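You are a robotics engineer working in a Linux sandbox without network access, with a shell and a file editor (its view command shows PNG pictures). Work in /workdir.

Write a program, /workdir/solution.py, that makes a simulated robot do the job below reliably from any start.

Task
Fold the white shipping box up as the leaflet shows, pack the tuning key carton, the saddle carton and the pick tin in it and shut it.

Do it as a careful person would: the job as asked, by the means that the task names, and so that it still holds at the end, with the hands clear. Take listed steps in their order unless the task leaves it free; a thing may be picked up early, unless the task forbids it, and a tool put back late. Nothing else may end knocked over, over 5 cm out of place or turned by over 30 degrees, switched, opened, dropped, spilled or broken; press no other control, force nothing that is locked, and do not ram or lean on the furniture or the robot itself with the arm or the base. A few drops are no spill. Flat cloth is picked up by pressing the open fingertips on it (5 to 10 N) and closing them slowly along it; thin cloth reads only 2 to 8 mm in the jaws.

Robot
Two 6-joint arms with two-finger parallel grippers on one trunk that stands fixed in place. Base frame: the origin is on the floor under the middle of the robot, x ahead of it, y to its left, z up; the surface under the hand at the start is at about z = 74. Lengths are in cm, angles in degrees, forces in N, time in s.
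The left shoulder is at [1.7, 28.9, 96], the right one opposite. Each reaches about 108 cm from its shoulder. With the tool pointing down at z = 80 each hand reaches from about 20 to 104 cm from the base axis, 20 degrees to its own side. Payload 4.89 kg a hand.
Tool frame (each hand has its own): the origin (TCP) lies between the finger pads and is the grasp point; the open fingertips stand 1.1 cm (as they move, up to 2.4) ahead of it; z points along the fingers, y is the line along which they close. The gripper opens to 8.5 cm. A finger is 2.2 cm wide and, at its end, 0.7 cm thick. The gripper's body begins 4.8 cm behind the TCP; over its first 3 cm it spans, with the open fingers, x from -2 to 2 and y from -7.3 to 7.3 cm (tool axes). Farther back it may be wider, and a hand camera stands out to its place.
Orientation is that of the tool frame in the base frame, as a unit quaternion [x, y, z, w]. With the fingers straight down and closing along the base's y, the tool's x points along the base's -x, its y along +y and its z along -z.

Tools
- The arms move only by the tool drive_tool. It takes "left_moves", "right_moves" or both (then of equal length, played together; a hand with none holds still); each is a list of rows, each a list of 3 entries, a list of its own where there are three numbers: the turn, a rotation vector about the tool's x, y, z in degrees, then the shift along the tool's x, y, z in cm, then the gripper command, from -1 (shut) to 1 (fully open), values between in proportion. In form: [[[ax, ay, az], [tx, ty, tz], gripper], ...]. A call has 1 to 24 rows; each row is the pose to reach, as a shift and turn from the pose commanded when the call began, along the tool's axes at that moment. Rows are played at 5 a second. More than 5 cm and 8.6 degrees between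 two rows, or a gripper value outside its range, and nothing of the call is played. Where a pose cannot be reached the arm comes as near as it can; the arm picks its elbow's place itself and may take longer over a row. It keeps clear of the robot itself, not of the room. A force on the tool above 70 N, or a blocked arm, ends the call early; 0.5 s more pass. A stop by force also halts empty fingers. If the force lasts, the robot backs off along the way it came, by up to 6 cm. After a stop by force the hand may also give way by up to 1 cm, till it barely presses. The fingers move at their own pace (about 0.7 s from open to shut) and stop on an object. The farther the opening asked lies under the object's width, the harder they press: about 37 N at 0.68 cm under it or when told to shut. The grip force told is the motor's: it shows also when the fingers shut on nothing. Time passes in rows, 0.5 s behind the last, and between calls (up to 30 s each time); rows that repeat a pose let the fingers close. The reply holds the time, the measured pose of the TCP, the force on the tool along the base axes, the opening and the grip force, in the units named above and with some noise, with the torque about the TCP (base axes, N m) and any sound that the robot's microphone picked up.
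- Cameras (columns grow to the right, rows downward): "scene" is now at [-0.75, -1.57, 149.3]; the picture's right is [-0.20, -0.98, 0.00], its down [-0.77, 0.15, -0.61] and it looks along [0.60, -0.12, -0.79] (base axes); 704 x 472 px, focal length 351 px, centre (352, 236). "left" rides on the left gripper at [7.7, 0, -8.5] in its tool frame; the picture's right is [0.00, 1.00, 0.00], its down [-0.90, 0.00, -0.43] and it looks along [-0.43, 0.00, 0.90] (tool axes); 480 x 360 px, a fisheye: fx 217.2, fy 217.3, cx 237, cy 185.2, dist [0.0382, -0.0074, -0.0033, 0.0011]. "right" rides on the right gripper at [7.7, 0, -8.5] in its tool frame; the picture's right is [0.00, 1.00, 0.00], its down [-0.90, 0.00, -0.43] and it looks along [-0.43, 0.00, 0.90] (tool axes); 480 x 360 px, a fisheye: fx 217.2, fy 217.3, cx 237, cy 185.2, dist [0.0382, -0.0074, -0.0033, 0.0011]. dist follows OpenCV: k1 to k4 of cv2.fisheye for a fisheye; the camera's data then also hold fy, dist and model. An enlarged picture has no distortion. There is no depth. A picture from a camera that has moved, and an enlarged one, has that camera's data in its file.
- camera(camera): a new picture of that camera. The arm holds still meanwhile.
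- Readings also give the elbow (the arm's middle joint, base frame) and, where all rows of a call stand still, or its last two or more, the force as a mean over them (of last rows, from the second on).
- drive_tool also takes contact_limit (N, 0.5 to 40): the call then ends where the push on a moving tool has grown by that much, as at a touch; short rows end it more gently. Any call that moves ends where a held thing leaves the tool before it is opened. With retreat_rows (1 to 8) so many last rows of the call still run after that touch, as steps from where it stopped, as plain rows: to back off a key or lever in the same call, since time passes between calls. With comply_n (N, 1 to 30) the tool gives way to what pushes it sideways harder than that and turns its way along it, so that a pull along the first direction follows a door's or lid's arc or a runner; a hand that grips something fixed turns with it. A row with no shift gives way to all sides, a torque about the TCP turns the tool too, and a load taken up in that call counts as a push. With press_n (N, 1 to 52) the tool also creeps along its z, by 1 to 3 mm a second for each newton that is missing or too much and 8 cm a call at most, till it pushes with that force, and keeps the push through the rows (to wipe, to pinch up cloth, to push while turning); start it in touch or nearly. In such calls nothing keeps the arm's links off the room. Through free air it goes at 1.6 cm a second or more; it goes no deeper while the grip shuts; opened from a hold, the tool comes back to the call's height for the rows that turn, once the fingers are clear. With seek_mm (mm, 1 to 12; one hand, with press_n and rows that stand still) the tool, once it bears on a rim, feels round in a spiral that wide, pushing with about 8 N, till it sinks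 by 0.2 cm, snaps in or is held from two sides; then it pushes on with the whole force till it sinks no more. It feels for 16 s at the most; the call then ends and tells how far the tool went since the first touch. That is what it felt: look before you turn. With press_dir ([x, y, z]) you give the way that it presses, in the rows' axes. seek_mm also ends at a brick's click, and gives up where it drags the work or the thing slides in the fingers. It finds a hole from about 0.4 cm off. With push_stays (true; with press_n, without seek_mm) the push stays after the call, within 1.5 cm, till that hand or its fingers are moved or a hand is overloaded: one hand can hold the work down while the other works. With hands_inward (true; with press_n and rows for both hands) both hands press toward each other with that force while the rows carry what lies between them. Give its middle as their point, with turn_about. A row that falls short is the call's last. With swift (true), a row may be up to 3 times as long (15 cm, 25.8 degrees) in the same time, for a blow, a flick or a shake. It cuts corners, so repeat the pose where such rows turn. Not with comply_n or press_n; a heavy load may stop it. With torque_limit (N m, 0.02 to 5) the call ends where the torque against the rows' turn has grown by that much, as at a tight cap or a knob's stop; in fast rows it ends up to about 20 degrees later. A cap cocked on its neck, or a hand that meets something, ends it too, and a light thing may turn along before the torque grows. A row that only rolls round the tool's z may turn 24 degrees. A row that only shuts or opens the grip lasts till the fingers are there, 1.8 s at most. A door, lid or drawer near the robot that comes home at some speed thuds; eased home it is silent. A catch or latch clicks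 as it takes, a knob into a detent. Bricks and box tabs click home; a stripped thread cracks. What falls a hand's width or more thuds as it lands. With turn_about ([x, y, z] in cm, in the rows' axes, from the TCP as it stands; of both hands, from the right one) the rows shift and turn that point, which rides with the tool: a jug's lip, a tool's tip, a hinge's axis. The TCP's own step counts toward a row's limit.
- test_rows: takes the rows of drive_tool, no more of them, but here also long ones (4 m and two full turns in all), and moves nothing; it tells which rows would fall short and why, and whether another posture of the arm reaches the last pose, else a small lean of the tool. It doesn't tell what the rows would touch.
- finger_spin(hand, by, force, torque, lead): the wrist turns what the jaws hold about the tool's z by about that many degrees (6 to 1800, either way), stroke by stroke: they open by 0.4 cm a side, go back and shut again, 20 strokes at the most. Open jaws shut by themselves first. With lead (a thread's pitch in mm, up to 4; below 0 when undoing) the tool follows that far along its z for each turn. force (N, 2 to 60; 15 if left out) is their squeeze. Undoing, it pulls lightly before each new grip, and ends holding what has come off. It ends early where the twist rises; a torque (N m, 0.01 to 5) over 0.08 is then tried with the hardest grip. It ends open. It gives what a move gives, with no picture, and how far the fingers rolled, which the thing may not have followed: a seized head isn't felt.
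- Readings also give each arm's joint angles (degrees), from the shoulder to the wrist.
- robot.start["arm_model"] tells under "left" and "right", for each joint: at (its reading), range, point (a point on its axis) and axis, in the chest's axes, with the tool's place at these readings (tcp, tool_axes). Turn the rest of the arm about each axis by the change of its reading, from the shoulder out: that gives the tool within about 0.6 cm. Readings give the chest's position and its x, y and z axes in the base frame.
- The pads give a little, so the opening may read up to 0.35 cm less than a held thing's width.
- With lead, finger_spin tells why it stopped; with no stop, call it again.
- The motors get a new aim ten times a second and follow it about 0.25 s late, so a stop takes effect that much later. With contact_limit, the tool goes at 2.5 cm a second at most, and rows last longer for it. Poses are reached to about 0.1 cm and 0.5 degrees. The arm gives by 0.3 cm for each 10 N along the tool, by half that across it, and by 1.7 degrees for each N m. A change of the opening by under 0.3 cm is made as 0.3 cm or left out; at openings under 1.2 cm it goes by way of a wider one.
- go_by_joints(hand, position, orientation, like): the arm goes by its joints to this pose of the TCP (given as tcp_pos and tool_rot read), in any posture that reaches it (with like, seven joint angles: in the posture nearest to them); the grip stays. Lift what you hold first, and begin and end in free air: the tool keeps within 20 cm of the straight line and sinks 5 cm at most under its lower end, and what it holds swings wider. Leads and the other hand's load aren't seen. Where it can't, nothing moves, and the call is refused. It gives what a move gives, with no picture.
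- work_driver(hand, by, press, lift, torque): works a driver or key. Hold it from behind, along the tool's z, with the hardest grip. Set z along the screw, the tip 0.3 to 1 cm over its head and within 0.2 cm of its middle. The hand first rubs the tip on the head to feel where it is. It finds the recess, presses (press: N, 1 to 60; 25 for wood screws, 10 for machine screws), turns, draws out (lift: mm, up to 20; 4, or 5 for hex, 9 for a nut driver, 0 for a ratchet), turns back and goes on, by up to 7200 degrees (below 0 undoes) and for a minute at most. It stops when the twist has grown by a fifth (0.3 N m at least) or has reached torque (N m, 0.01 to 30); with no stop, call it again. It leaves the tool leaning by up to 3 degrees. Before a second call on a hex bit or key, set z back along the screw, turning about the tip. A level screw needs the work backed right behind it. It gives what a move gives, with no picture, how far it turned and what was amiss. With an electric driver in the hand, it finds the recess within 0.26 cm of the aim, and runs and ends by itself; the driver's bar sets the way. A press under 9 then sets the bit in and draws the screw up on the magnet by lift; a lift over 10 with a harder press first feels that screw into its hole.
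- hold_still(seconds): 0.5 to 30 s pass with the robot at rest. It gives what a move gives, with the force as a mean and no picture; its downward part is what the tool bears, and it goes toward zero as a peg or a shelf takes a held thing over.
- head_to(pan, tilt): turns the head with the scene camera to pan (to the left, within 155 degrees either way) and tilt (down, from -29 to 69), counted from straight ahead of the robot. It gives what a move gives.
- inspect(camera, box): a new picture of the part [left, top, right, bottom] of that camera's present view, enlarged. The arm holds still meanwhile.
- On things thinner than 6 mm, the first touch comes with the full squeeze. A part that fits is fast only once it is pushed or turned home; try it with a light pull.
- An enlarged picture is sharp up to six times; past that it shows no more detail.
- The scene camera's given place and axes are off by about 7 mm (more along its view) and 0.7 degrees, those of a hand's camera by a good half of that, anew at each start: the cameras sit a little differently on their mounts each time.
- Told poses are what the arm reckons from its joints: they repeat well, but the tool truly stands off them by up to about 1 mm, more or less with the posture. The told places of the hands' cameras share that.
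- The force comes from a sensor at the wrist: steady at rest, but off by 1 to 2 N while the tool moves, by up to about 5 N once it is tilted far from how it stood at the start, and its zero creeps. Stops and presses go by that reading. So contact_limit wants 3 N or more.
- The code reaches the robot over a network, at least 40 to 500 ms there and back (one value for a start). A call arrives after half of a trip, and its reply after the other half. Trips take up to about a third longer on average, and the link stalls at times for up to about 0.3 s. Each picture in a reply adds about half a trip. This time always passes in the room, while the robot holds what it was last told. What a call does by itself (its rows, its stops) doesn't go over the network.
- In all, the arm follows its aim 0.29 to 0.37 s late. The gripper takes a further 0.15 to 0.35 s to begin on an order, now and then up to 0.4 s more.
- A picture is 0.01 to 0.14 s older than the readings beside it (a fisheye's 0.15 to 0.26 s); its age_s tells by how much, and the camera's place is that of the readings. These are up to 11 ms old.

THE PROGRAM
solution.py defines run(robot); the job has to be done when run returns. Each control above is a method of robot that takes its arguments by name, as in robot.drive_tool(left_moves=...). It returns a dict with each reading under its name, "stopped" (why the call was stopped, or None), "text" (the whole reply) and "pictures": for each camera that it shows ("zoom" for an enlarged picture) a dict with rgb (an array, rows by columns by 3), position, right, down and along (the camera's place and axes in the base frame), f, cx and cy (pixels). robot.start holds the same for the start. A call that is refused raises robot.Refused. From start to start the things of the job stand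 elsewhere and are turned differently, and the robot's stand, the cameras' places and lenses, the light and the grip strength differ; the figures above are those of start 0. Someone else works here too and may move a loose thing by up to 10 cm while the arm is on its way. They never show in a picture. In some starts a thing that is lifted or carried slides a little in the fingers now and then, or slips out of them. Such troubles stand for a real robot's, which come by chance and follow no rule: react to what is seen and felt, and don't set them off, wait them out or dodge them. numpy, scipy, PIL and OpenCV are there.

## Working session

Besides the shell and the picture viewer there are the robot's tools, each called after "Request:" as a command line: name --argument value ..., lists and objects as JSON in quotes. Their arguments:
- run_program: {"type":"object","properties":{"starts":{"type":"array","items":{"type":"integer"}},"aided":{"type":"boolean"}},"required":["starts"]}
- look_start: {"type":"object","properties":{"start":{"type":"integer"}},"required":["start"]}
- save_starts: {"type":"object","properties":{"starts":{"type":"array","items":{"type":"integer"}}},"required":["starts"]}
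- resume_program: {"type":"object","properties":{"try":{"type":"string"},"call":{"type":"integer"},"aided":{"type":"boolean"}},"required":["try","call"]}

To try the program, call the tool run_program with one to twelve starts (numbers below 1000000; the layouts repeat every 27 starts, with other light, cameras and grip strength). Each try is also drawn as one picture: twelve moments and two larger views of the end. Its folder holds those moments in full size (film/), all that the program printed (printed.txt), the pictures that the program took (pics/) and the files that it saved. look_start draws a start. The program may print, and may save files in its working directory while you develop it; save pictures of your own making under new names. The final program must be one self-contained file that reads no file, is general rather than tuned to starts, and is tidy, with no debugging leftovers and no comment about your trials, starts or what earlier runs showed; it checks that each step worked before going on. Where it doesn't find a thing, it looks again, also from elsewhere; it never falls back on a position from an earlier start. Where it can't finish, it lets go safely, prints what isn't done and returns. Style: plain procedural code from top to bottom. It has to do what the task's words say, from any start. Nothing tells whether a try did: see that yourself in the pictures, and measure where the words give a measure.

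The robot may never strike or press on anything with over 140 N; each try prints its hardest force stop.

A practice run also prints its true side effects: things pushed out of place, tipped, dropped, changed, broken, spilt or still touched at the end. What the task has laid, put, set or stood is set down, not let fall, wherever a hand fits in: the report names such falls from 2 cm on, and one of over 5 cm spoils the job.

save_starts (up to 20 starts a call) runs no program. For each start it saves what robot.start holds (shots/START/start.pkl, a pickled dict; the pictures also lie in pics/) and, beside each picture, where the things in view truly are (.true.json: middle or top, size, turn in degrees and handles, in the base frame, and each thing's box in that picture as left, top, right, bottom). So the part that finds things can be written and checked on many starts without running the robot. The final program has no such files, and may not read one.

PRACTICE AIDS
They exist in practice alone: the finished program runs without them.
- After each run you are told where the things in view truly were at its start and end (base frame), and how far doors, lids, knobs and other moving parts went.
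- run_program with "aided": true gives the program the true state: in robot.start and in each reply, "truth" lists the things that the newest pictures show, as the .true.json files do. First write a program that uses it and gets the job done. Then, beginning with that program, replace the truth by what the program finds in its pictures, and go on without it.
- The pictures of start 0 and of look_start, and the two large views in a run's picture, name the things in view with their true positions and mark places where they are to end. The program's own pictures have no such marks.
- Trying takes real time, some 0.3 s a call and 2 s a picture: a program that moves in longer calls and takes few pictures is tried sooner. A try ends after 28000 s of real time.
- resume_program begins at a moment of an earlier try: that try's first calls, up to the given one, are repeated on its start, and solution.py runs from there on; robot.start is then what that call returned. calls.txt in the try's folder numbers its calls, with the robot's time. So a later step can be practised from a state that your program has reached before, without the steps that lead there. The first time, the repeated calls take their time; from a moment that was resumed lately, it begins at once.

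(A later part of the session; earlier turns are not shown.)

Request:
run_program --starts '[6,20,8,2,26,3]' --aided true

```text
start 6: the program ran to its end; ended at 706 s after 445 calls; force stops 0; side effects: saddle carton was let fall 3 cm into its place; picture: runs/044_start6/film.png
truly, at the start (base frame, cm): white shipping box middle [59.1, -12.6, 74.1], turned 106.0 degrees; tuning key carton middle [62.5, 9.3, 75.2], turned 98.0 degrees; white shipping box inside top [58.9, -12.7, 74.3], turned 106.0 degrees; saddle carton middle [70.4, 9.3, 75.0], turned 173.0 degrees; pick tin middle [82.8, 3.4, 74.9], turned 80.0 degrees; black power plug middle [69.4, -50.8, 74.6], turned -90.0 degrees; folded yellow t-shirt middle [70.2, 30.5, 77.1], turned -89.0 degrees; white shipping box left side middle [62.1, -23.0, 74.1], turned to -0.0 degrees (shut 90.0, open 0.0); black power plug middle [69.4, -54.4, 74.6], turned -90.0 degrees; white shipping box left back ear middle [52.3, -25.9, 74.1], turned to 0.0 degrees (shut 90.0, open 0.0); white shipping box left front ear middle [72.0, -20.1, 74.1], turned to -0.0 degrees (shut 90.0, open 0.0); folded yellow t-shirt middle [70.5, 30.9, 75.0], turned -91.0 degrees; black power plug middle [69.4, -57.6, 74.6], turned -90.0 degrees; black power lead middle [79.9, -52.6, 74.3]; black power plug middle [69.4, -61.2, 74.6], turned -90.0 degrees; white shipping box left lid wing middle [42.2, -27.7, 74.1], turned to 0.0 degrees (shut 90.0, open 0.0)
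truly, at the end (base frame, cm): white shipping box middle [53.9, -17.1, 74.1], turned 178.0 degrees; tuning key carton middle [51.1, -15.8, 75.5], turned 178.0 degrees; white shipping box inside top [53.9, -17.3, 74.3], turned 178.0 degrees; saddle carton middle [57.6, -11.9, 77.3], turned -89.0 degrees; pick tin middle [58.0, -16.5, 75.3], turned 48.0 degrees; white shipping box wall top middle [54.1, -9.7, 79.5], turned to 85.5 degrees (shut 90.0, open 0.0); white shipping box inner wall middle [54.1, -10.1, 76.9], turned to 93.7 degrees (shut 90.0, open 0.0); white shipping box front wall middle [54.1, -9.4, 76.8], turned to 89.5 degrees (shut 90.0, open 0.0); white shipping box left side middle [62.1, -17.3, 76.8], turned to 89.8 degrees (shut 90.0, open 0.0); white shipping box left back ear middle [58.9, -24.8, 76.8], turned to 86.0 degrees (shut 90.0, open 0.0); white shipping box right side middle [45.8, -16.9, 76.8], turned to 89.6 degrees (shut 90.0, open 0.0); white shipping box left lid wing middle [61.2, -33.5, 83.9], turned to 89.6 degrees (shut 90.0, open 0.0); white shipping box right back ear middle [48.5, -24.5, 76.8], turned to 85.8 degrees (shut 90.0, open 0.0); white shipping box back wall middle [53.7, -26.8, 75.8], turned to 39.0 degrees (shut 90.0, open 0.0); white shipping box lid middle [53.4, -34.3, 82.1], turned to 1.5 degrees (shut 90.0, open 0.0); white shipping box right lid wing middle [45.8, -33.0, 83.9], turned to 89.8 degrees (shut 90.0, open 0.0)
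truly, parts that move: white shipping box left side turns from 90 (shut) to 0 (open) degrees: -0 at the start, -0 to 153 on the way, 89.8 at the end; white shipping box left back ear turns from 90 (shut) to 0 (open) degrees: 0 at the start, -52.5 to 146.8 on the way, 86 at the end; white shipping box left front ear turns from 90 (shut) to 0 (open) degrees: -0 at the start, -52.6 to 146.6 on the way, 89.6 at the end; white shipping box left lid wing turns from 90 (shut) to 0 (open) degrees: 0 at the start, 0 to 151 on the way, 89.6 at the end; white shipping box right side turns from 90 (shut) to 0 (open) degrees: -0 at the start, -0 to 152 on the way, 89.6 at the end; white shipping box right back ear turns from 90 (shut) to 0 (open) degrees: 0 at the start, -49 to 146.1 on the way, 85.8 at the end; white shipping box right front ear turns from 90 (shut) to 0 (open) degrees: -0 at the start, -49 to 145.5 on the way, 89.6 at the end; white shipping box back wall turns from 90 (shut) to 0 (open) degrees: -0 at the start, -0 to 90 on the way, 39 at the end
23.4
  [323] see pick tin left [ 82.88   3.41 -35.54] [0.08 0.01] -25.5
  [326] see pick tin left [82.92  3.45 -5.45] [0.12 0.05] 4.6
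  [331] in hand [-0.19  0.27  2.24] w=5.12 f=17.3
  [334] in hand [-0.2   0.3   1.83] w=5.12 f=17.7
    [335] stopped in row 7 (left hand): the held thing left the tool; the commanded pose is now the  pack_items:1296>pack:1201>put_in_box:1171>carry:1101
  [341] see pick tin left None
[341] t=588 packing the pick tin('pick tin',): False  
    in box [-18.38 -12.88   1.  ] 72.79494942770984 0
  [343] see pick tin scene [72.5  -4.77 27.53] [-0.1  -0.07] -43.5
  [347] see pick tin left [ 72.6   -4.74 -25.14] [ 0.   -0.04] -6.1
  [350] see pick tin left [72.63 -4.72  4.89] [ 0.03 -0.02] 23.9
  [353] see pick tin left [72.69 -4.69  0.86] [0.09 0.01] 19.9
  [358] in hand [-0.19  0.29  1.99] w=5.21 f=18.2
  [361] in hand [-0.23  0.35  1.91] w=5.21 f=19.1
  [367] in hand [-0.2   0.27  2.  ] w=5.21 f=19.2
  [371] in hand [-0.22  0.25  1.29] w=5.21 f=18.4
  [380] see pick tin left [ 58.09 -16.53  23.4 ] [ 0.09 -0.03] -24.6
[380] t=629 packing the pick tin('pick tin',): True  
    in box [-4.17 -0.66  1.3 ] 49.76305072750213 0
  [382] see tuning key carton scene [60.85  9.09 93.06] [-1.65 -0.21] -4.9
  [386] see tuning key carton left [62.46  9.3  97.75] [-0.04 -0.  ] -0.3
  [389] see tuning key carton left [62.55  9.3  97.52] [0.05 0.  ] -0.5
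  [392] see tuning key carton left [62.55  9.29 97.2 ] [ 0.05 -0.01] -0.8
  [397] in hand [-0.24  0.15  0.69] w=4.43 f=9.8
  [400] in hand [-0.21  0.14  0.75] w=4.43 f=10.5
  [406] in hand [-0.31  0.33  0.54] w=4.43 f=10.0
  [410] in hand [-0.37  0.38  0.83] w=4.43 f=10.6
  [419] see tuning key carton left [ 51.1  -15.86  -1.8 ] [-0.   -0.06] 0.2
[419] t=673 packing the tuning key carton('tuning key carton',): True  
    in box [ 2.75 -1.12  1.5 ] -0.2075765227144757 0
  [421] see saddle carton scene [70.29  9.22 84.8 ] [-0.11 -0.08] 1.8
  [425] see saddle carton left [70.41  9.26 82.36] [ 0.01 -0.04] -0.6
  [428] see saddle carton left [70.42  9.21 82.53] [ 0.02 -0.09] -0.5
  [431] see saddle carton left [70.44  9.17 82.65] [ 0.04 -0.13] -0.4
  [436] in hand [-0.19  0.46  1.35] w=5.96 f=8.1
  [439] in hand [-0.19  0.47  1.32] w=5.96 f=7.2
    [440]  left hand out of reach, approached as far as the arm can: row 15 (row 15: joint 6 at its end (1 is a pack_items:1296>pack:1201>put_in_box:1171>carry:1101
Stopped: the left hand cannot get to where it is needed. Not done: pack the items, shut the box.

start 20: the program ran to its end; ended at 781 s after 486 calls; force stops 0; side effects: none; picture: runs/044_start20/film.png
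truly, at the start (base frame, cm): white shipping box middle [64.4, -13.1, 74.1], turned 83.0 degrees; tuning key carton middle [69.1, 9.5, 75.2], turned -20.0 degrees; white shipping box inside top [64.2, -13.1, 74.3], turned 83.0 degrees; saddle carton middle [96.0, 12.9, 75.0], turned 6.0 degrees; pick tin middle [86.0, 13.1, 74.9], turned 116.0 degrees; white shipping box left side middle [63.1, -23.9, 74.1], turned to -0.0 degrees (shut 90.0, open 0.0); white shipping box left back ear middle [52.9, -22.6, 74.1], turned to 0.0 degrees (shut 90.0, open 0.0); folded yellow t-shirt middle [65.2, 35.5, 77.1], turned -89.0 degrees; white shipping box back wall middle [54.2, -11.9, 74.1], turned to -0.0 degrees (shut 90.0, open 0.0); folded yellow t-shirt middle [65.5, 35.9, 75.0], turned -91.0 degrees; white shipping box left front ear middle [73.2, -25.1, 74.1], turned to -0.0 degrees (shut 90.0, open 0.0); white shipping box left lid wing middle [42.9, -20.3, 74.1], turned to 0.0 degrees (shut 90.0, open 0.0); white shipping box front wall middle [74.6, -14.4, 74.1], turned to -0.0 degrees (shut 90.0, open 0.0); white shipping box lid middle [44.4, -10.7, 74.1], turned to 0.0 degrees (shut 90.0, open 0.0); white shipping box wall top middle [77.6, -14.8, 74.1], turned to -0.0 degrees (shut 90.0, open 0.0); black power plug middle [64.4, -45.8, 74.6], turned -90.0 degrees
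truly, at the end (base frame, cm): white shipping box middle [54.0, -17.0, 74.1], turned 178.0 degrees; tuning key carton middle [51.0, -15.7, 75.5], turned -2.0 degrees; white shipping box inside top [53.9, -17.2, 74.3], turned 178.0 degrees; saddle carton middle [74.8, -0.8, 75.0], turned -14.0 degrees; pick tin middle [58.2, -16.5, 75.3], turned 94.0 degrees; white shipping box wall top middle [54.1, -9.6, 79.5], turned to 85.9 degrees (shut 90.0, open 0.0); white shipping box left side middle [62.1, -17.2, 76.8], turned to 89.6 degrees (shut 90.0, open 0.0); white shipping box front wall middle [54.2, -9.3, 76.8], turned to 89.5 degrees (shut 90.0, open 0.0); white shipping box inner wall middle [54.1, -10.0, 76.9], turned to 93.3 degrees (shut 90.0, open 0.0); white shipping box lid flap middle [53.3, -39.6, 88.8], turned to 55.0 degrees (shut 90.0, open 0.0); box leaflet middle [94.3, -20.3, 87.3], turned -72.0 degrees; white shipping box left back ear middle [59.0, -24.7, 76.8], turned to 85.8 degrees (shut 90.0, open 0.0); black power plug middle [64.4, -63.0, 74.6], turned -90.0 degrees; black power plug middle [64.4, -59.4, 74.6], turned -90.0 degrees; white shipping box right lid wing middle [45.8, -33.1, 83.8], turned to 89.9 degrees (shut 90.0, open 0.0); black power plug middle [64.4, -56.2, 74.6], turned -90.0 degrees
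truly, parts that move: white shipping box left side turns from 90 (shut) to 0 (open) degrees: -0 at the start, -0 to 153.8 on the way, 89.6 at the end; white shipping box left back ear turns from 90 (shut) to 0 (open) degrees: 0 at the start, -55.5 to 146.7 on the way, 85.8 at the end; white shipping box back wall turns from 90 (shut) to 0 (open) degrees: -0 at the start, -0 to 39.6 on the way, 39.3 at the end; white shipping box left front ear turns from 90 (shut) to 0 (open) degrees: -0 at the start, -55.5 to 147.7 on the way, 89.6 at the end; white shipping box left lid wing turns from 90 (shut) to 0 (open) degrees: 0 at the start, 0 to 151.1 on the way, 89.7 at the end; white shipping box front wall turns from 90 (shut) to 0 (open) degrees: -0 at the start, -0 to 90.5 on the way, 89.5 at the end; white shipping box lid turns from 90 (shut) to 0 (open) degrees: 0 at the start, -0.7 to 8.9 on the way, 0.1 at the end; white shipping box wall top turns from 90 (shut) to 0 (open) degrees: -0 at the start, -0 to 97.2 on the way, 85.9 at the end
41 160.45] [ 0.13 -0.09] 0.5
  [388] see tuning key carton left [ 69.25   9.44 160.05] [ 0.15 -0.06] 0.1
  [393] in hand [-0.15  0.6   0.83] w=4.44 f=9.0
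  [396] in hand [-0.09  0.58  0.75] w=4.44 f=9.3
  [402] in hand [-0.18  0.62 -0.04] w=4.44 f=9.2
  [406] in hand [-0.19  0.69  0.31] w=4.44 f=9.2
  [415] see tuning key carton left [ 51.02 -15.81  -2.47] [ 0.02 -0.11] -0.5
[415] t=683 packing the tuning key carton('tuning key carton',): True  
    in box [ 2.94 -1.24  1.5 ] -0.33688560354346464 0
  [417] see saddle carton scene [95.96 12.67 94.38] [-0.04 -0.23] -1.6
  [421] see saddle carton left [96.08 12.71 97.84] [ 0.08 -0.19] 1.8
  [424] see saddle carton left [96.2  12.76  6.74] [ 0.2  -0.14] 0.7
  [427] see saddle carton left [96.21 12.74  5.82] [ 0.21 -0.16] -0.2
  [437] see saddle carton scene [74.44 -1.14 69.04] [-0.36 -0.34] -7.0
  [441] see saddle carton left [74.76 -0.94 75.77] [-0.04 -0.14] -0.2
  [444] see saddle carton left [74.83 -1.01 75.96] [ 0.03 -0.21] -0.0
  [447] see saddle carton left [74.8  -1.   75.81] [-0.  -0.2] -0.2
    [449] stopped in row 3 (left hand): the force on the tool changed by as much as was asked; the c pack_items:1296>pack:1199>grip_item:1092
[450] t=730 packing the saddle carton('saddle carton',): False  
    in box [-20.42 -16.83   1.  ] -12.336885603543465 0
  [452] see saddle carton scene [74.68 -1.05 71.92] [-0.12 -0.25] -4.1
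  [456] see saddle carton left [74.8  -1.   74.66] [-0.  -0.2] -1.3
  [459] see saddle carton left [74.8  -0.83 74.97] [-0.   -0.03] -1.0
  [462] see saddle carton left [74.76 -0.83 75.56] [-0.04 -0.03] -0.4
    [465] stopped in row 4 (left hand): the force on the tool changed by as much as was asked; the c pack_items:1296>pack:1199>grip_item:1092
[466] t=754 packing the saddle carton('saddle carton',): False  
    in box [-20.42 -16.83   1.  ] -12.336885603543465 0
  [468] see saddle carton scene [74.64 -1.02 74.08] [-0.16 -0.22] -1.9
  [472] see saddle carton left [74.79 -0.97 75.28] [-0.01 -0.17] -0.7
  [475] see saddle carton left [74.8  -1.03 75.63] [-0.   -0.23] -0.4
  [478] see saddle carton left [74.76 -1.   75.91] [-0.04 -0.2 ] -0.1
    [480] stopped in row 4 (left hand): the force on the tool changed by as much as was asked; the c pack_items:1296>pack:1199>grip_item:1092
[481] t=774 packing the saddle carton('saddle carton',): False  
    in box [-20.42 -16.83   1.  ] -12.336885603543465 0
Stopped: packing the saddle carton did not work. Not done: pack the items, shut the box.

start 8: the program ran to its end; ended at 793 s after 485 calls; force stops 0; side effects: none; picture: runs/044_start8/film.png
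truly, at the start (base frame, cm): white shipping box middle [68.1, -27.9, 74.1], turned 179.0 degrees; tuning key carton middle [50.2, -2.0, 75.2], turned 162.0 degrees; white shipping box inside top [68.1, -28.0, 74.3], turned 179.0 degrees; saddle carton middle [66.7, -1.0, 75.0], turned -142.0 degrees; pick tin middle [91.9, -2.4, 74.9], turned -28.0 degrees; folded yellow t-shirt middle [60.2, 20.5, 77.1], turned -89.0 degrees; white shipping box right back ear middle [57.1, -37.9, 74.1], turned to 0.0 degrees (shut 90.0, open 0.0); white shipping box right side middle [57.3, -27.7, 74.1], turned to -0.0 degrees (shut 90.0, open 0.0); folded yellow t-shirt middle [60.5, 20.9, 75.0], turned -91.0 degrees; white shipping box right lid wing middle [58.0, -48.1, 74.1], turned to 0.0 degrees (shut 90.0, open 0.0); white shipping box back wall middle [67.9, -38.2, 74.1], turned to -0.0 degrees (shut 90.0, open 0.0); white shipping box right front ear middle [57.5, -17.4, 74.1], turned to -0.0 degrees (shut 90.0, open 0.0); white shipping box lid middle [67.7, -48.0, 74.1], turned to 0.0 degrees (shut 90.0, open 0.0); white shipping box front wall middle [68.3, -17.5, 74.1], turned to -0.0 degrees (shut 90.0, open 0.0); white shipping box wall top middle [68.3, -14.6, 74.1], turned to -0.0 degrees (shut 90.0, open 0.0); black power plug middle [59.4, -60.8, 74.6], turned -90.0 degrees
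truly, at the end (base frame, cm): white shipping box middle [53.7, -18.7, 74.1], turned 178.0 degrees; tuning key carton middle [50.8, -17.4, 75.5], turned 178.0 degrees; white shipping box inside top [53.7, -18.9, 74.3], turned 178.0 degrees; saddle carton middle [53.2, -22.7, 75.3], turned -2.0 degrees; pick tin middle [58.1, -18.2, 75.3], turned -50.0 degrees; white shipping box lid flap middle [53.4, -27.7, 93.9], turned to 34.4 degrees (shut 90.0, open 0.0); white shipping box right lid wing middle [45.7, -27.3, 85.2], turned to 88.2 degrees (shut 90.0, open 0.0); white shipping box lid middle [53.4, -29.6, 85.0], turned to 49.1 degrees (shut 90.0, open 0.0); white shipping box left lid wing middle [61.2, -27.8, 85.2], turned to 88.7 degrees (shut 90.0, open 0.0); white shipping box wall top middle [54.0, -11.4, 79.5], turned to 85.7 degrees (shut 90.0, open 0.0); white shipping box right side middle [45.6, -18.4, 76.8], turned to 89.9 degrees (shut 90.0, open 0.0); white shipping box right back ear middle [48.3, -26.0, 76.8], turned to 86.7 degrees (shut 90.0, open 0.0); white shipping box inner wall middle [54.0, -11.7, 76.9], turned to 93.5 degrees (shut 90.0, open 0.0); white shipping box front wall middle [54.0, -11.0, 76.8], turned to 89.5 degrees (shut 90.0, open 0.0); white shipping box back wall middle [53.4, -28.2, 76.0], turned to 45.1 degrees (shut 90.0, open 0.0); white shipping box left back ear middle [58.7, -26.3, 76.8], turned to 86.8 degrees (shut 90.0, open 0.0)
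truly, parts that move: white shipping box right back ear turns from 90 (shut) to 0 (open) degrees: 0 at the start, -51.3 to 147.4 on the way, 86.7 at the end; white shipping box right side turns from 90 (shut) to 0 (open) degrees: -0 at the start, -0 to 152.6 on the way, 89.9 at the end; white shipping box right lid wing turns from 90 (shut) to 0 (open) degrees: 0 at the start, 0 to 150.1 on the way, 88.2 at the end; white shipping box back wall turns from 90 (shut) to 0 (open) degrees: -0 at the start, -0.1 to 90.5 on the way, 45.1 at the end; white shipping box right front ear turns from 90 (shut) to 0 (open) degrees: -0 at the start, -51.4 to 145 on the way, 89.6 at the end; white shipping box lid turns from 90 (shut) to 0 (open) degrees: 0 at the start, -3.2 to 90.4 on the way, 49.1 at the end; white shipping box front wall turns from 90 (shut) to 0 (open) degrees: -0 at the start, -0 to 90.5 on the way, 89.5 at the end; white shipping box wall top turns from 90 (shut) to 0 (open) degrees: -0 at the start, -0 to 98.2 on the way, 85.7 at the end
1.47] w=5.12 f=18.3
  [355] track ('left', 'scene') [ 53.94 -18.08 178.1 ] moved 0.12 err [0.24 0.02 0.1 ] sup 37 ['put_in_box:1173']
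  [357] in hand [-0.22  0.3   1.52] w=5.12 f=18.4
  [361] in hand [-0.25  0.27  0.92] w=5.12 f=18.4
  [370] see pick tin left [ 58.21 -17.68  13.09] [ 0.11 -0.08] -25.9
[370] t=626 packing the pick tin('pick tin',): True  
    in box [-4.36 -0.57  1.3 ] -48.95291587447986 0
  [372] see tuning key carton scene [ 50.47  -2.12 160.9 ] [ 0.27 -0.12] -1.1
  [376] see tuning key carton left [ 50.29  -2.04 161.51] [ 0.09 -0.04] -0.5
  [379] see tuning key carton left [ 50.31  -2.12 161.53] [ 0.11 -0.12] -0.5
  [382] see tuning key carton left [ 50.32  -2.1  161.55] [ 0.12 -0.1 ] -0.4
  [387] in hand [-0.24  0.57  0.84] w=4.48 f=10.6
  [390] in hand [-0.19  0.52  0.33] w=4.48 f=9.9
  [396] in hand [-0.28  0.86  1.05] w=4.48 f=10.1
  [400] in hand [-0.33  0.75  0.22] w=4.48 f=10.2
  [409] see tuning key carton left [ 51.01 -17.05 180.22] [ 0.21 -0.25] 2.2
[409] t=668 packing the tuning key carton('tuning key carton',): True  
    in box [ 2.97 -1.1   1.5 ] -0.016610026294245017 0
  [411] see saddle carton scene [ 66.61  -1.02 133.84] [-0.09 -0.02] 5.8
  [415] see saddle carton left [ 66.73  -1.12 128.48] [ 0.03 -0.12] 0.5
  [418] see saddle carton left [ 66.77  -1.16 -51.76] [ 0.07 -0.16] 0.2
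  [421] see saddle carton left [ 66.79  -1.17 128.11] [ 0.09 -0.17] 0.1
  [426] in hand [-0.21  0.41  1.34] w=5.95 f=9.0
  [429] in hand [-0.17  0.45  1.21] w=5.95 f=9.3
  [433] track ('left', 'scene') [ 54.   -18.14 178.06] moved 0.30 err [ 0.3  -0.04  0.06] sup 36 ['put_in_box:1173']
  [435] in hand [-0.05  0.16  0.18] w=5.95 f=9.2
  [439] in hand [-0.14  0.4   0.5 ] w=5.95 f=8.9
  [448] see saddle carton left [ 53.31 -22.15  88.61] [ 0.11 -0.05] 0.6
[448] t=714 packing the saddle carton('saddle carton',): True  
    in box [0.39 4.09 1.3 ] 0.003653913798643771 0
  [452] track ('left', 'scene') [ 54.01 -18.07 178.15] moved 0.29 err [0.31 0.03 0.15] sup 38 ['approach:431']
  [464] track ('left', 'scene') [ 54.06 -18.7  178.25] moved 0.63 err [0.36 0.   0.25] sup 29 ['shut_lid:1242']
    [466] stopped in row 10 (right hand): the force on the tool changed by as much as was asked; the shut_box:1300>shut_lid:1251
[480] t=786 shutting the lid(): True [np.float32(0.798883), np.float32(0.948102)] right side=90 right lid wing=88 back wall=45 lid=50 front wall=90 wall top=86 lid flap=34 inner wall=94 left lid wing=89
The box is folded, packed and shut.

start 2: the program ran to its end; ended at 934 s after 492 calls; force stops 0; side effects: none; picture: runs/044_start2/film.png
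truly, at the start (base frame, cm): white shipping box middle [66.1, -17.9, 74.1], turned 49.0 degrees; tuning key carton middle [51.1, 11.8, 75.2], turned 18.0 degrees; white shipping box inside top [66.0, -17.8, 74.3], turned 49.0 degrees; saddle carton middle [84.1, 0.7, 75.0], turned 84.0 degrees; pick tin middle [78.1, 11.9, 74.9], turned 86.0 degrees; white shipping box left side middle [59.1, -26.1, 74.1], turned to -0.0 degrees (shut 90.0, open 0.0); white shipping box left front ear middle [66.9, -32.7, 74.1], turned to -0.0 degrees (shut 90.0, open 0.0); white shipping box left back ear middle [51.3, -19.4, 74.1], turned to 0.0 degrees (shut 90.0, open 0.0); folded yellow t-shirt middle [65.2, 30.6, 77.1], turned -89.0 degrees; black power plug middle [64.4, -50.8, 74.6], turned -90.0 degrees; white shipping box front wall middle [74.0, -24.6, 74.1], turned to -0.0 degrees (shut 90.0, open 0.0); black power plug middle [64.4, -54.4, 74.6], turned -90.0 degrees; folded yellow t-shirt middle [65.5, 31.0, 75.0], turned -91.0 degrees; white shipping box right lid wing middle [57.0, 2.8, 74.1], turned to 0.0 degrees (shut 90.0, open 0.0); white shipping box wall top middle [76.2, -26.6, 74.1], turned to -0.0 degrees (shut 90.0, open 0.0); white shipping box inner wall middle [78.5, -28.5, 74.1], turned to -0.0 degrees (shut 90.0, open 0.0)
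truly, at the end (base frame, cm): white shipping box middle [54.1, -17.5, 74.1], turned 179.0 degrees; tuning key carton middle [51.4, -16.2, 75.5], turned -1.0 degrees; white shipping box inside top [54.1, -17.6, 74.3], turned 179.0 degrees; saddle carton middle [53.3, -21.6, 75.3], turned 178.0 degrees; pick tin middle [58.4, -16.7, 75.3], turned 65.0 degrees; white shipping box lid flap middle [54.0, -26.4, 93.7], turned to 43.6 degrees (shut 90.0, open 0.0); white shipping box right lid wing middle [46.2, -26.2, 85.3], turned to 89.2 degrees (shut 90.0, open 0.0); white shipping box lid middle [53.9, -28.4, 85.1], turned to 48.2 degrees (shut 90.0, open 0.0); white shipping box wall top middle [54.3, -10.1, 79.5], turned to 87.2 degrees (shut 90.0, open 0.0); white shipping box left lid wing middle [61.7, -26.5, 85.3], turned to 89.4 degrees (shut 90.0, open 0.0); white shipping box right side middle [46.0, -17.3, 76.8], turned to 90.1 degrees (shut 90.0, open 0.0); white shipping box right back ear middle [48.8, -24.8, 76.8], turned to 86.9 degrees (shut 90.0, open 0.0); white shipping box inner wall middle [54.3, -10.5, 76.9], turned to 92.0 degrees (shut 90.0, open 0.0); white shipping box front wall middle [54.3, -9.8, 76.8], turned to 89.5 degrees (shut 90.0, open 0.0); white shipping box back wall middle [54.0, -27.0, 76.0], turned to 45.3 degrees (shut 90.0, open 0.0); white shipping box left back ear middle [59.2, -25.0, 76.8], turned to 87.0 degrees (shut 90.0, open 0.0)
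truly, parts that move: white shipping box left side turns from 90 (shut) to 0 (open) degrees: -0 at the start, -0 to 152.7 on the way, 90.2 at the end; white shipping box left front ear turns from 90 (shut) to 0 (open) degrees: -0 at the start, -51.6 to 146.2 on the way, 89.6 at the end; white shipping box left back ear turns from 90 (shut) to 0 (open) degrees: 0 at the start, -51.6 to 147.8 on the way, 87 at the end; white shipping box front wall turns from 90 (shut) to 0 (open) degrees: -0 at the start, -0 to 90.5 on the way, 89.5 at the end; white shipping box right lid wing turns from 90 (shut) to 0 (open) degrees: 0 at the start, 0 to 150.3 on the way, 89.2 at the end; white shipping box wall top turns from 90 (shut) to 0 (open) degrees: -0 at the start, -0 to 97.7 on the way, 87.2 at the end; white shipping box inner wall turns from 90 (shut) to 0 (open) degrees: -0 at the start, -0 to 109.1 on the way, 92 at the end; white shipping box right back ear turns from 90 (shut) to 0 (open) degrees: 0 at the start, -48.1 to 148.4 on the way, 86.9 at the end
.19  0.36  0.75] w=4.44 f=12.0
  [377] in hand [-0.18  0.33  0.61] w=4.44 f=12.1
  [383] in hand [-0.22  0.5   0.27] w=4.44 f=12.2
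  [387] in hand [-0.22  0.46  0.74] w=4.44 f=11.8
  [394] track ('left',) [ 53.81 -17.01 178.56] moved 0.14 err [-0.19  0.19 -0.44] sup 29 ['is_packed:1185']
  [396] see tuning key carton left [ 51.19 -15.86  -1.64] [-0.01  0.04] -0.6
[396] t=760 packing the tuning key carton('tuning key carton',): True  
    in box [ 2.64 -1.04  1.5 ] 0.43852005548512807 0
  [398] see saddle carton scene [ 82.68   0.77 143.46] [-1.42  0.07] -30.5
  [402] see saddle carton left [84.04  0.75 -6.17] [-0.06  0.05] -0.2
  [405] see saddle carton left [84.07  0.8  -6.03] [-0.03  0.1 ] -0.0
  [408] see saddle carton left [84.08  0.8  -6.77] [-0.02  0.1 ] -0.8
  [418] see saddle carton scene [83.46 11.64 73.08] [ 9.36 10.84] -9.9
  [422] see saddle carton left [74.02  0.85 -7.31] [-0.08  0.05] -0.3
  [425] see saddle carton left [ 73.99   0.97 172.85] [-0.11  0.17] -0.1
  [428] see saddle carton left [74.02  0.95 -7.38] [-0.08  0.15] -0.4
  [433] in hand [-0.4   0.58  1.41] w=5.92 f=11.9
  [436] in hand [-0.39  0.69  2.01] w=5.92 f=11.8
  [440] track ('left', 'scene') [ 53.94 -17.09 178.02] moved 0.21 err [-0.06  0.11 -0.98] sup 42 ['put_in_box:1173']
  [442] in hand [-0.4   0.36  0.33] w=5.92 f=11.8
  [446] in hand [-0.79  1.12  6.78] w=5.92 f=12.3
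  [453] track ('left',) [ 53.83 -17.   178.59] moved 0.22 err [-0.17  0.2  -0.41] sup 29 ['is_packed:1185']
  [455] see saddle carton left [ 53.09 -21.24  88.09] [-0.01  0.06] 0.1
[455] t=846 packing the saddle carton('saddle carton',): True  
    in box [0.62 4.31 1.3 ] -0.585599386222782 0
  [459] track ('left', 'scene') [ 53.92 -16.89 178.86] moved 0.18 err [-0.08  0.31 -0.14] sup 28 ['approach:431']
  [471] track ('left', 'scene') [ 54.2 -17.2 179. ] moved 0.43 err [ 0.2  0.3 -0. ] sup 29 ['shut_lid:1242']
    [473] stopped in row 11 (right hand): the force on the tool changed by as much as was asked; the shut_box:1300>shut_lid:1251
    [475] stopped in row 10 (right hand): the force on the tool changed by as much as was asked; the shut_box:1300>shut_lid:1255
  [485] track ('left', 'scene') [ 54.15 -17.28 178.81] moved 0.11 err [ 0.05  0.22 -0.19] sup 35 ['is_shut:1268']
[487] t=924 shutting the lid(): True [np.float32(0.7998744), np.float32(1.0)] front wall=90 right lid wing=89 wall top=87 inner wall=92 lid=48 lid flap=44 back wall=45 right side=90 left lid wing=89
The box is folded, packed and shut.

start 26: the program ran to its end; ended at 656 s after 381 calls; force stops 0; side effects: none; picture: runs/044_start26/film.png
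truly, at the start (base frame, cm): white shipping box middle [60.9, -14.7, 74.1], turned 77.0 degrees; tuning key carton middle [56.7, 6.1, 75.2], turned 105.0 degrees; white shipping box inside top [60.8, -14.7, 74.3], turned 77.0 degrees; saddle carton middle [82.7, -2.6, 75.0], turned -56.0 degrees; pick tin middle [84.1, 6.5, 74.9], turned -150.0 degrees; white shipping box left side middle [58.6, -25.3, 74.1], turned to -0.0 degrees (shut 90.0, open 0.0); white shipping box left back ear middle [48.6, -23.0, 74.1], turned to 0.0 degrees (shut 90.0, open 0.0); white shipping box left front ear middle [68.6, -27.5, 74.1], turned to -0.0 degrees (shut 90.0, open 0.0); white shipping box back wall middle [50.9, -12.5, 74.1], turned to -0.0 degrees (shut 90.0, open 0.0); white shipping box front wall middle [71.0, -17.0, 74.1], turned to -0.0 degrees (shut 90.0, open 0.0); folded yellow t-shirt middle [60.2, 25.5, 77.1], turned -89.0 degrees; white shipping box wall top middle [73.9, -17.6, 74.1], turned to -0.0 degrees (shut 90.0, open 0.0); white shipping box left lid wing middle [38.8, -19.7, 74.1], turned to 0.0 degrees (shut 90.0, open 0.0); white shipping box inner wall middle [76.8, -18.3, 74.1], turned to -0.0 degrees (shut 90.0, open 0.0); folded yellow t-shirt middle [60.5, 25.9, 75.0], turned -91.0 degrees; white shipping box lid middle [41.3, -10.3, 74.1], turned to 0.0 degrees (shut 90.0, open 0.0)
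truly, at the end (base frame, cm): white shipping box middle [53.9, -17.1, 74.1], turned 178.0 degrees; tuning key carton middle [56.7, 6.1, 75.2], turned 105.0 degrees; white shipping box inside top [53.9, -17.3, 74.3], turned 178.0 degrees; saddle carton middle [82.7, -2.6, 75.0], turned -56.0 degrees; pick tin middle [93.4, 6.1, 75.0], turned -148.0 degrees; white shipping box lid flap middle [53.1, -39.7, 88.9], turned to 51.9 degrees (shut 90.0, open 0.0); black power plug middle [59.4, -62.6, 74.6], turned -90.0 degrees; black power plug middle [59.4, -66.2, 74.6], turned -90.0 degrees; black power plug middle [59.4, -59.4, 74.6], turned -90.0 degrees; black power plug middle [59.4, -69.4, 74.6], turned -90.0 degrees; black power plug middle [59.4, -55.8, 74.6], turned -90.0 degrees; black power plug middle [59.4, -73.0, 74.6], turned -90.0 degrees; folded yellow t-shirt middle [60.2, 25.5, 77.1], turned -89.0 degrees; folded yellow t-shirt middle [60.5, 25.9, 75.0], turned -91.0 degrees; white shipping box right lid wing middle [45.6, -33.1, 83.8], turned to 89.0 degrees (shut 90.0, open 0.0); white shipping box lid middle [53.3, -34.4, 82.0], turned to 3.1 degrees (shut 90.0, open 0.0)
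truly, parts that move: white shipping box left side turns from 90 (shut) to 0 (open) degrees: -0 at the start, -0 to 152.6 on the way, 89.7 at the end; white shipping box left back ear turns from 90 (shut) to 0 (open) degrees: 0 at the start, -50.9 to 146.5 on the way, 85.8 at the end; white shipping box left front ear turns from 90 (shut) to 0 (open) degrees: -0 at the start, -51 to 147.6 on the way, 89.6 at the end; white shipping box back wall turns from 90 (shut) to 0 (open) degrees: -0 at the start, -0 to 37.5 on the way, 37.5 at the end; white shipping box front wall turns from 90 (shut) to 0 (open) degrees: -0 at the start, -0 to 90.5 on the way, 89.5 at the end; white shipping box wall top turns from 90 (shut) to 0 (open) degrees: -0 at the start, -0 to 98.1 on the way, 85.2 at the end; white shipping box left lid wing turns from 90 (shut) to 0 (open) degrees: 0 at the start, 0 to 150.6 on the way, 89.4 at the end; white shipping box inner wall turns from 90 (shut) to 0 (open) degrees: -0 at the start, -0 to 109.4 on the way, 94 at the end
e 0.8306623862918076 left back ear=84 left front ear=-26 right front ear=-25
[223] t=355 folding a back ear('right', 1, 1): True 0.6480740698407861 left back ear=84 left front ear=-26 right back ear=85 right front ear=-25
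    [225] stopped in row 4 (left hand): the held thing left the tool; the commanded pose is now the  fold_tray:1288>fold_ears:760>lift_off:238
[244] t=392 folding a front ear('left', -1, -1): True 1.3190905958272918 left back ear=84 left front ear=85 right back ear=85 right front ear=-25
[253] t=411 folding a front ear('left', 1, -1): True 2.6758176320519307 left back ear=84 left front ear=85 right back ear=85 right front ear=84
  [268] track ('left', 'scene') [ 59.56 -22.36 158.4 ] moved 0.36 err [ 0.16 -0.06 -0.6 ] sup 38 ['fold_front:784']
[277] t=460 folding the front wall(): True  left side=90 front wall=90 wall top=77 inner wall=102 right side=90
    [280]  heard: click, click fold_tray:1290>click_tabs:823>press:232
[283] t=468 pressing the tabs home(): True  front wall=90 wall top=86 inner wall=94
    [284] stopped in row 4 (right hand): the held thing left the tool; the commanded pose is now the fold_lid:975>lift_off:238
  [290] track ('left', 'right') [ 59.36 -22.34 158.86] moved 0.19 err [-0.14  0.06  0.86] sup 45 ['approach:431']
[293] t=484 gripping the front wall(): True  left side=90 front wall=90 wall top=86 inner wall=95 right side=90
  [298] track ('right', 'left') [ 60.83 -18.68 159.16] moved 0.13 err [-0.17  0.02  0.16] sup 31 ['approach:431']
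[313] t=530 raising the lid(): True  lid=3
  [317] track ('left', 'scene') [ 54.19 -16.74 191.66] moved 0.31 err [ 0.09  0.16 -0.34] sup 22 ['fold_lid:983']
[325] t=559 folding a wing(1,): True  right lid wing=89 lid flap=-7
  [329] track ('left', 'scene') [ 54.08 -17.05 178.35] moved 0.15 err [0.18 0.05 0.35] sup 18 ['fold_lid:983']
[337] t=589 folding a wing(-1,): True  left lid wing=89 lid flap=-7
[345] t=612 folding the flap(): True  left lid wing=89 lid=3 right lid wing=89 lid flap=52
  [349] see pick tin scene [ 83.93   6.58 -40.69] [-0.17  0.08] 19.3
  [353] see pick tin left [ 84.12   6.5  -35.21] [0.02 0.  ] 24.8
  [356] see pick tin left [84.31  6.42 84.62] [ 0.21 -0.08] -35.4
  [359] see pick tin left None
  [361] see pick tin scene None
  [365] see pick tin left None
  [368] see pick tin left None
  [371] see pick tin left None
  [374] see pick tin left None
  [377] see pick tin left None
Stopped: the pick tin is not to be seen. Not done: pack the items, shut the box.

start 3: the program ran to its end; ended at 18 s after 11 calls; force stops 0; side effects: none; picture: runs/044_start3/film.png
truly, at the start (base frame, cm): white shipping box middle [73.6, -12.7, 74.1], turned 167.0 degrees; tuning key carton middle [62.0, 7.0, 75.2], turned 110.0 degrees; white shipping box inside top [73.6, -12.9, 74.3], turned 167.0 degrees; saddle carton middle [82.4, 14.7, 75.0], turned 3.0 degrees; pick tin middle [92.1, 7.6, 74.9], turned 133.0 degrees; white shipping box lid middle [69.2, -32.4, 74.1], turned to 0.0 degrees (shut 90.0, open 0.0); white shipping box back wall middle [71.4, -22.8, 74.1], turned to -0.0 degrees (shut 90.0, open 0.0); white shipping box left lid wing middle [78.6, -34.8, 74.1], turned to 0.0 degrees (shut 90.0, open 0.0);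 white shipping box left back ear middle [81.9, -25.1, 74.1], turned to 0.0 degrees (shut 90.0, open 0.0); white shipping box right lid wing middle [59.7, -30.6, 74.1], turned to 0.0 degrees (shut 90.0, open 0.0); white shipping box lid flap middle [67.2, -41.5, 74.1], turned to 0.0 degrees (shut 90.0, open 0.0); white shipping box right back ear middle [60.8, -20.4, 74.1], turned to 0.0 degrees (shut 90.0, open 0.0); white shipping box left side middle [84.2, -15.1, 74.1], turned to -0.0 degrees (shut 90.0, open 0.0); folded yellow t-shirt middle [70.2, 30.6, 77.1], turned -89.0 degrees; white shipping box right side middle [63.0, -10.4, 74.1], turned to -0.0 degrees (shut 90.0, open 0.0); black power plug middle [69.4, -50.8, 74.6], turned -90.0 degrees
truly, at the end (base frame, cm): white shipping box middle [73.6, -12.7, 74.1], turned 167.0 degrees; tuning key carton middle [62.0, 7.0, 75.2], turned 110.0 degrees; white shipping box inside top [73.6, -12.9, 74.3], turned 167.0 degrees; saddle carton middle [82.4, 14.7, 75.0], turned 3.0 degrees; pick tin middle [92.1, 7.6, 74.9], turned 133.0 degrees; folded yellow t-shirt middle [70.2, 30.6, 77.1], turned -89.0 degrees; folded yellow t-shirt middle [70.5, 31.0, 75.0], turned -91.0 degrees; black power plug middle [69.5, -64.4, 74.6], turned -90.0 degrees; black power plug middle [69.5, -61.2, 74.6], turned -90.0 degrees; black power plug middle [69.5, -68.0, 74.6], turned -90.0 degrees; black power plug middle [69.5, -57.6, 74.6], turned -90.0 degrees; black power plug middle [69.4, -54.4, 74.6], turned -90.0 degrees; black power plug middle [69.4, -50.8, 74.6], turned -90.0 degrees
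truly, parts that move: white shipping box lid turns from 90 (shut) to 0 (open) degrees: 0 at the start, 0 to 0 on the way, 0 at the end; white shipping box back wall turns from 90 (shut) to 0 (open) degrees: -0 at the start, -0 to -0 on the way, -0 at the end; white shipping box left lid wing turns from 90 (shut) to 0 (open) degrees: 0 at the start, 0 to 0 on the way, 0 at the end; white shipping box left back ear turns from 90 (shut) to 0 (open) degrees: 0 at the start, 0 to 0 on the way, 0 at the end; white shipping box right lid wing turns from 90 (shut) to 0 (open) degrees: 0 at the start, 0 to 0 on the way, 0 at the end; white shipping box lid flap turns from 90 (shut) to 0 (open) degrees: 0 at the start, 0 to 0 on the way, 0 at the end; white shipping box right back ear turns from 90 (shut) to 0 (open) degrees: 0 at the start, 0 to 0 on the way, 0 at the end; white shipping box left side turns from 90 (shut) to 0 (open) degrees: -0 at the start, -0 to -0 on the way, -0 at the end
Stopped: the flat box is not to be seen. Not done: find the box, move it to free room, fold the tray, fold the lid, pack the items, shut the box.
```

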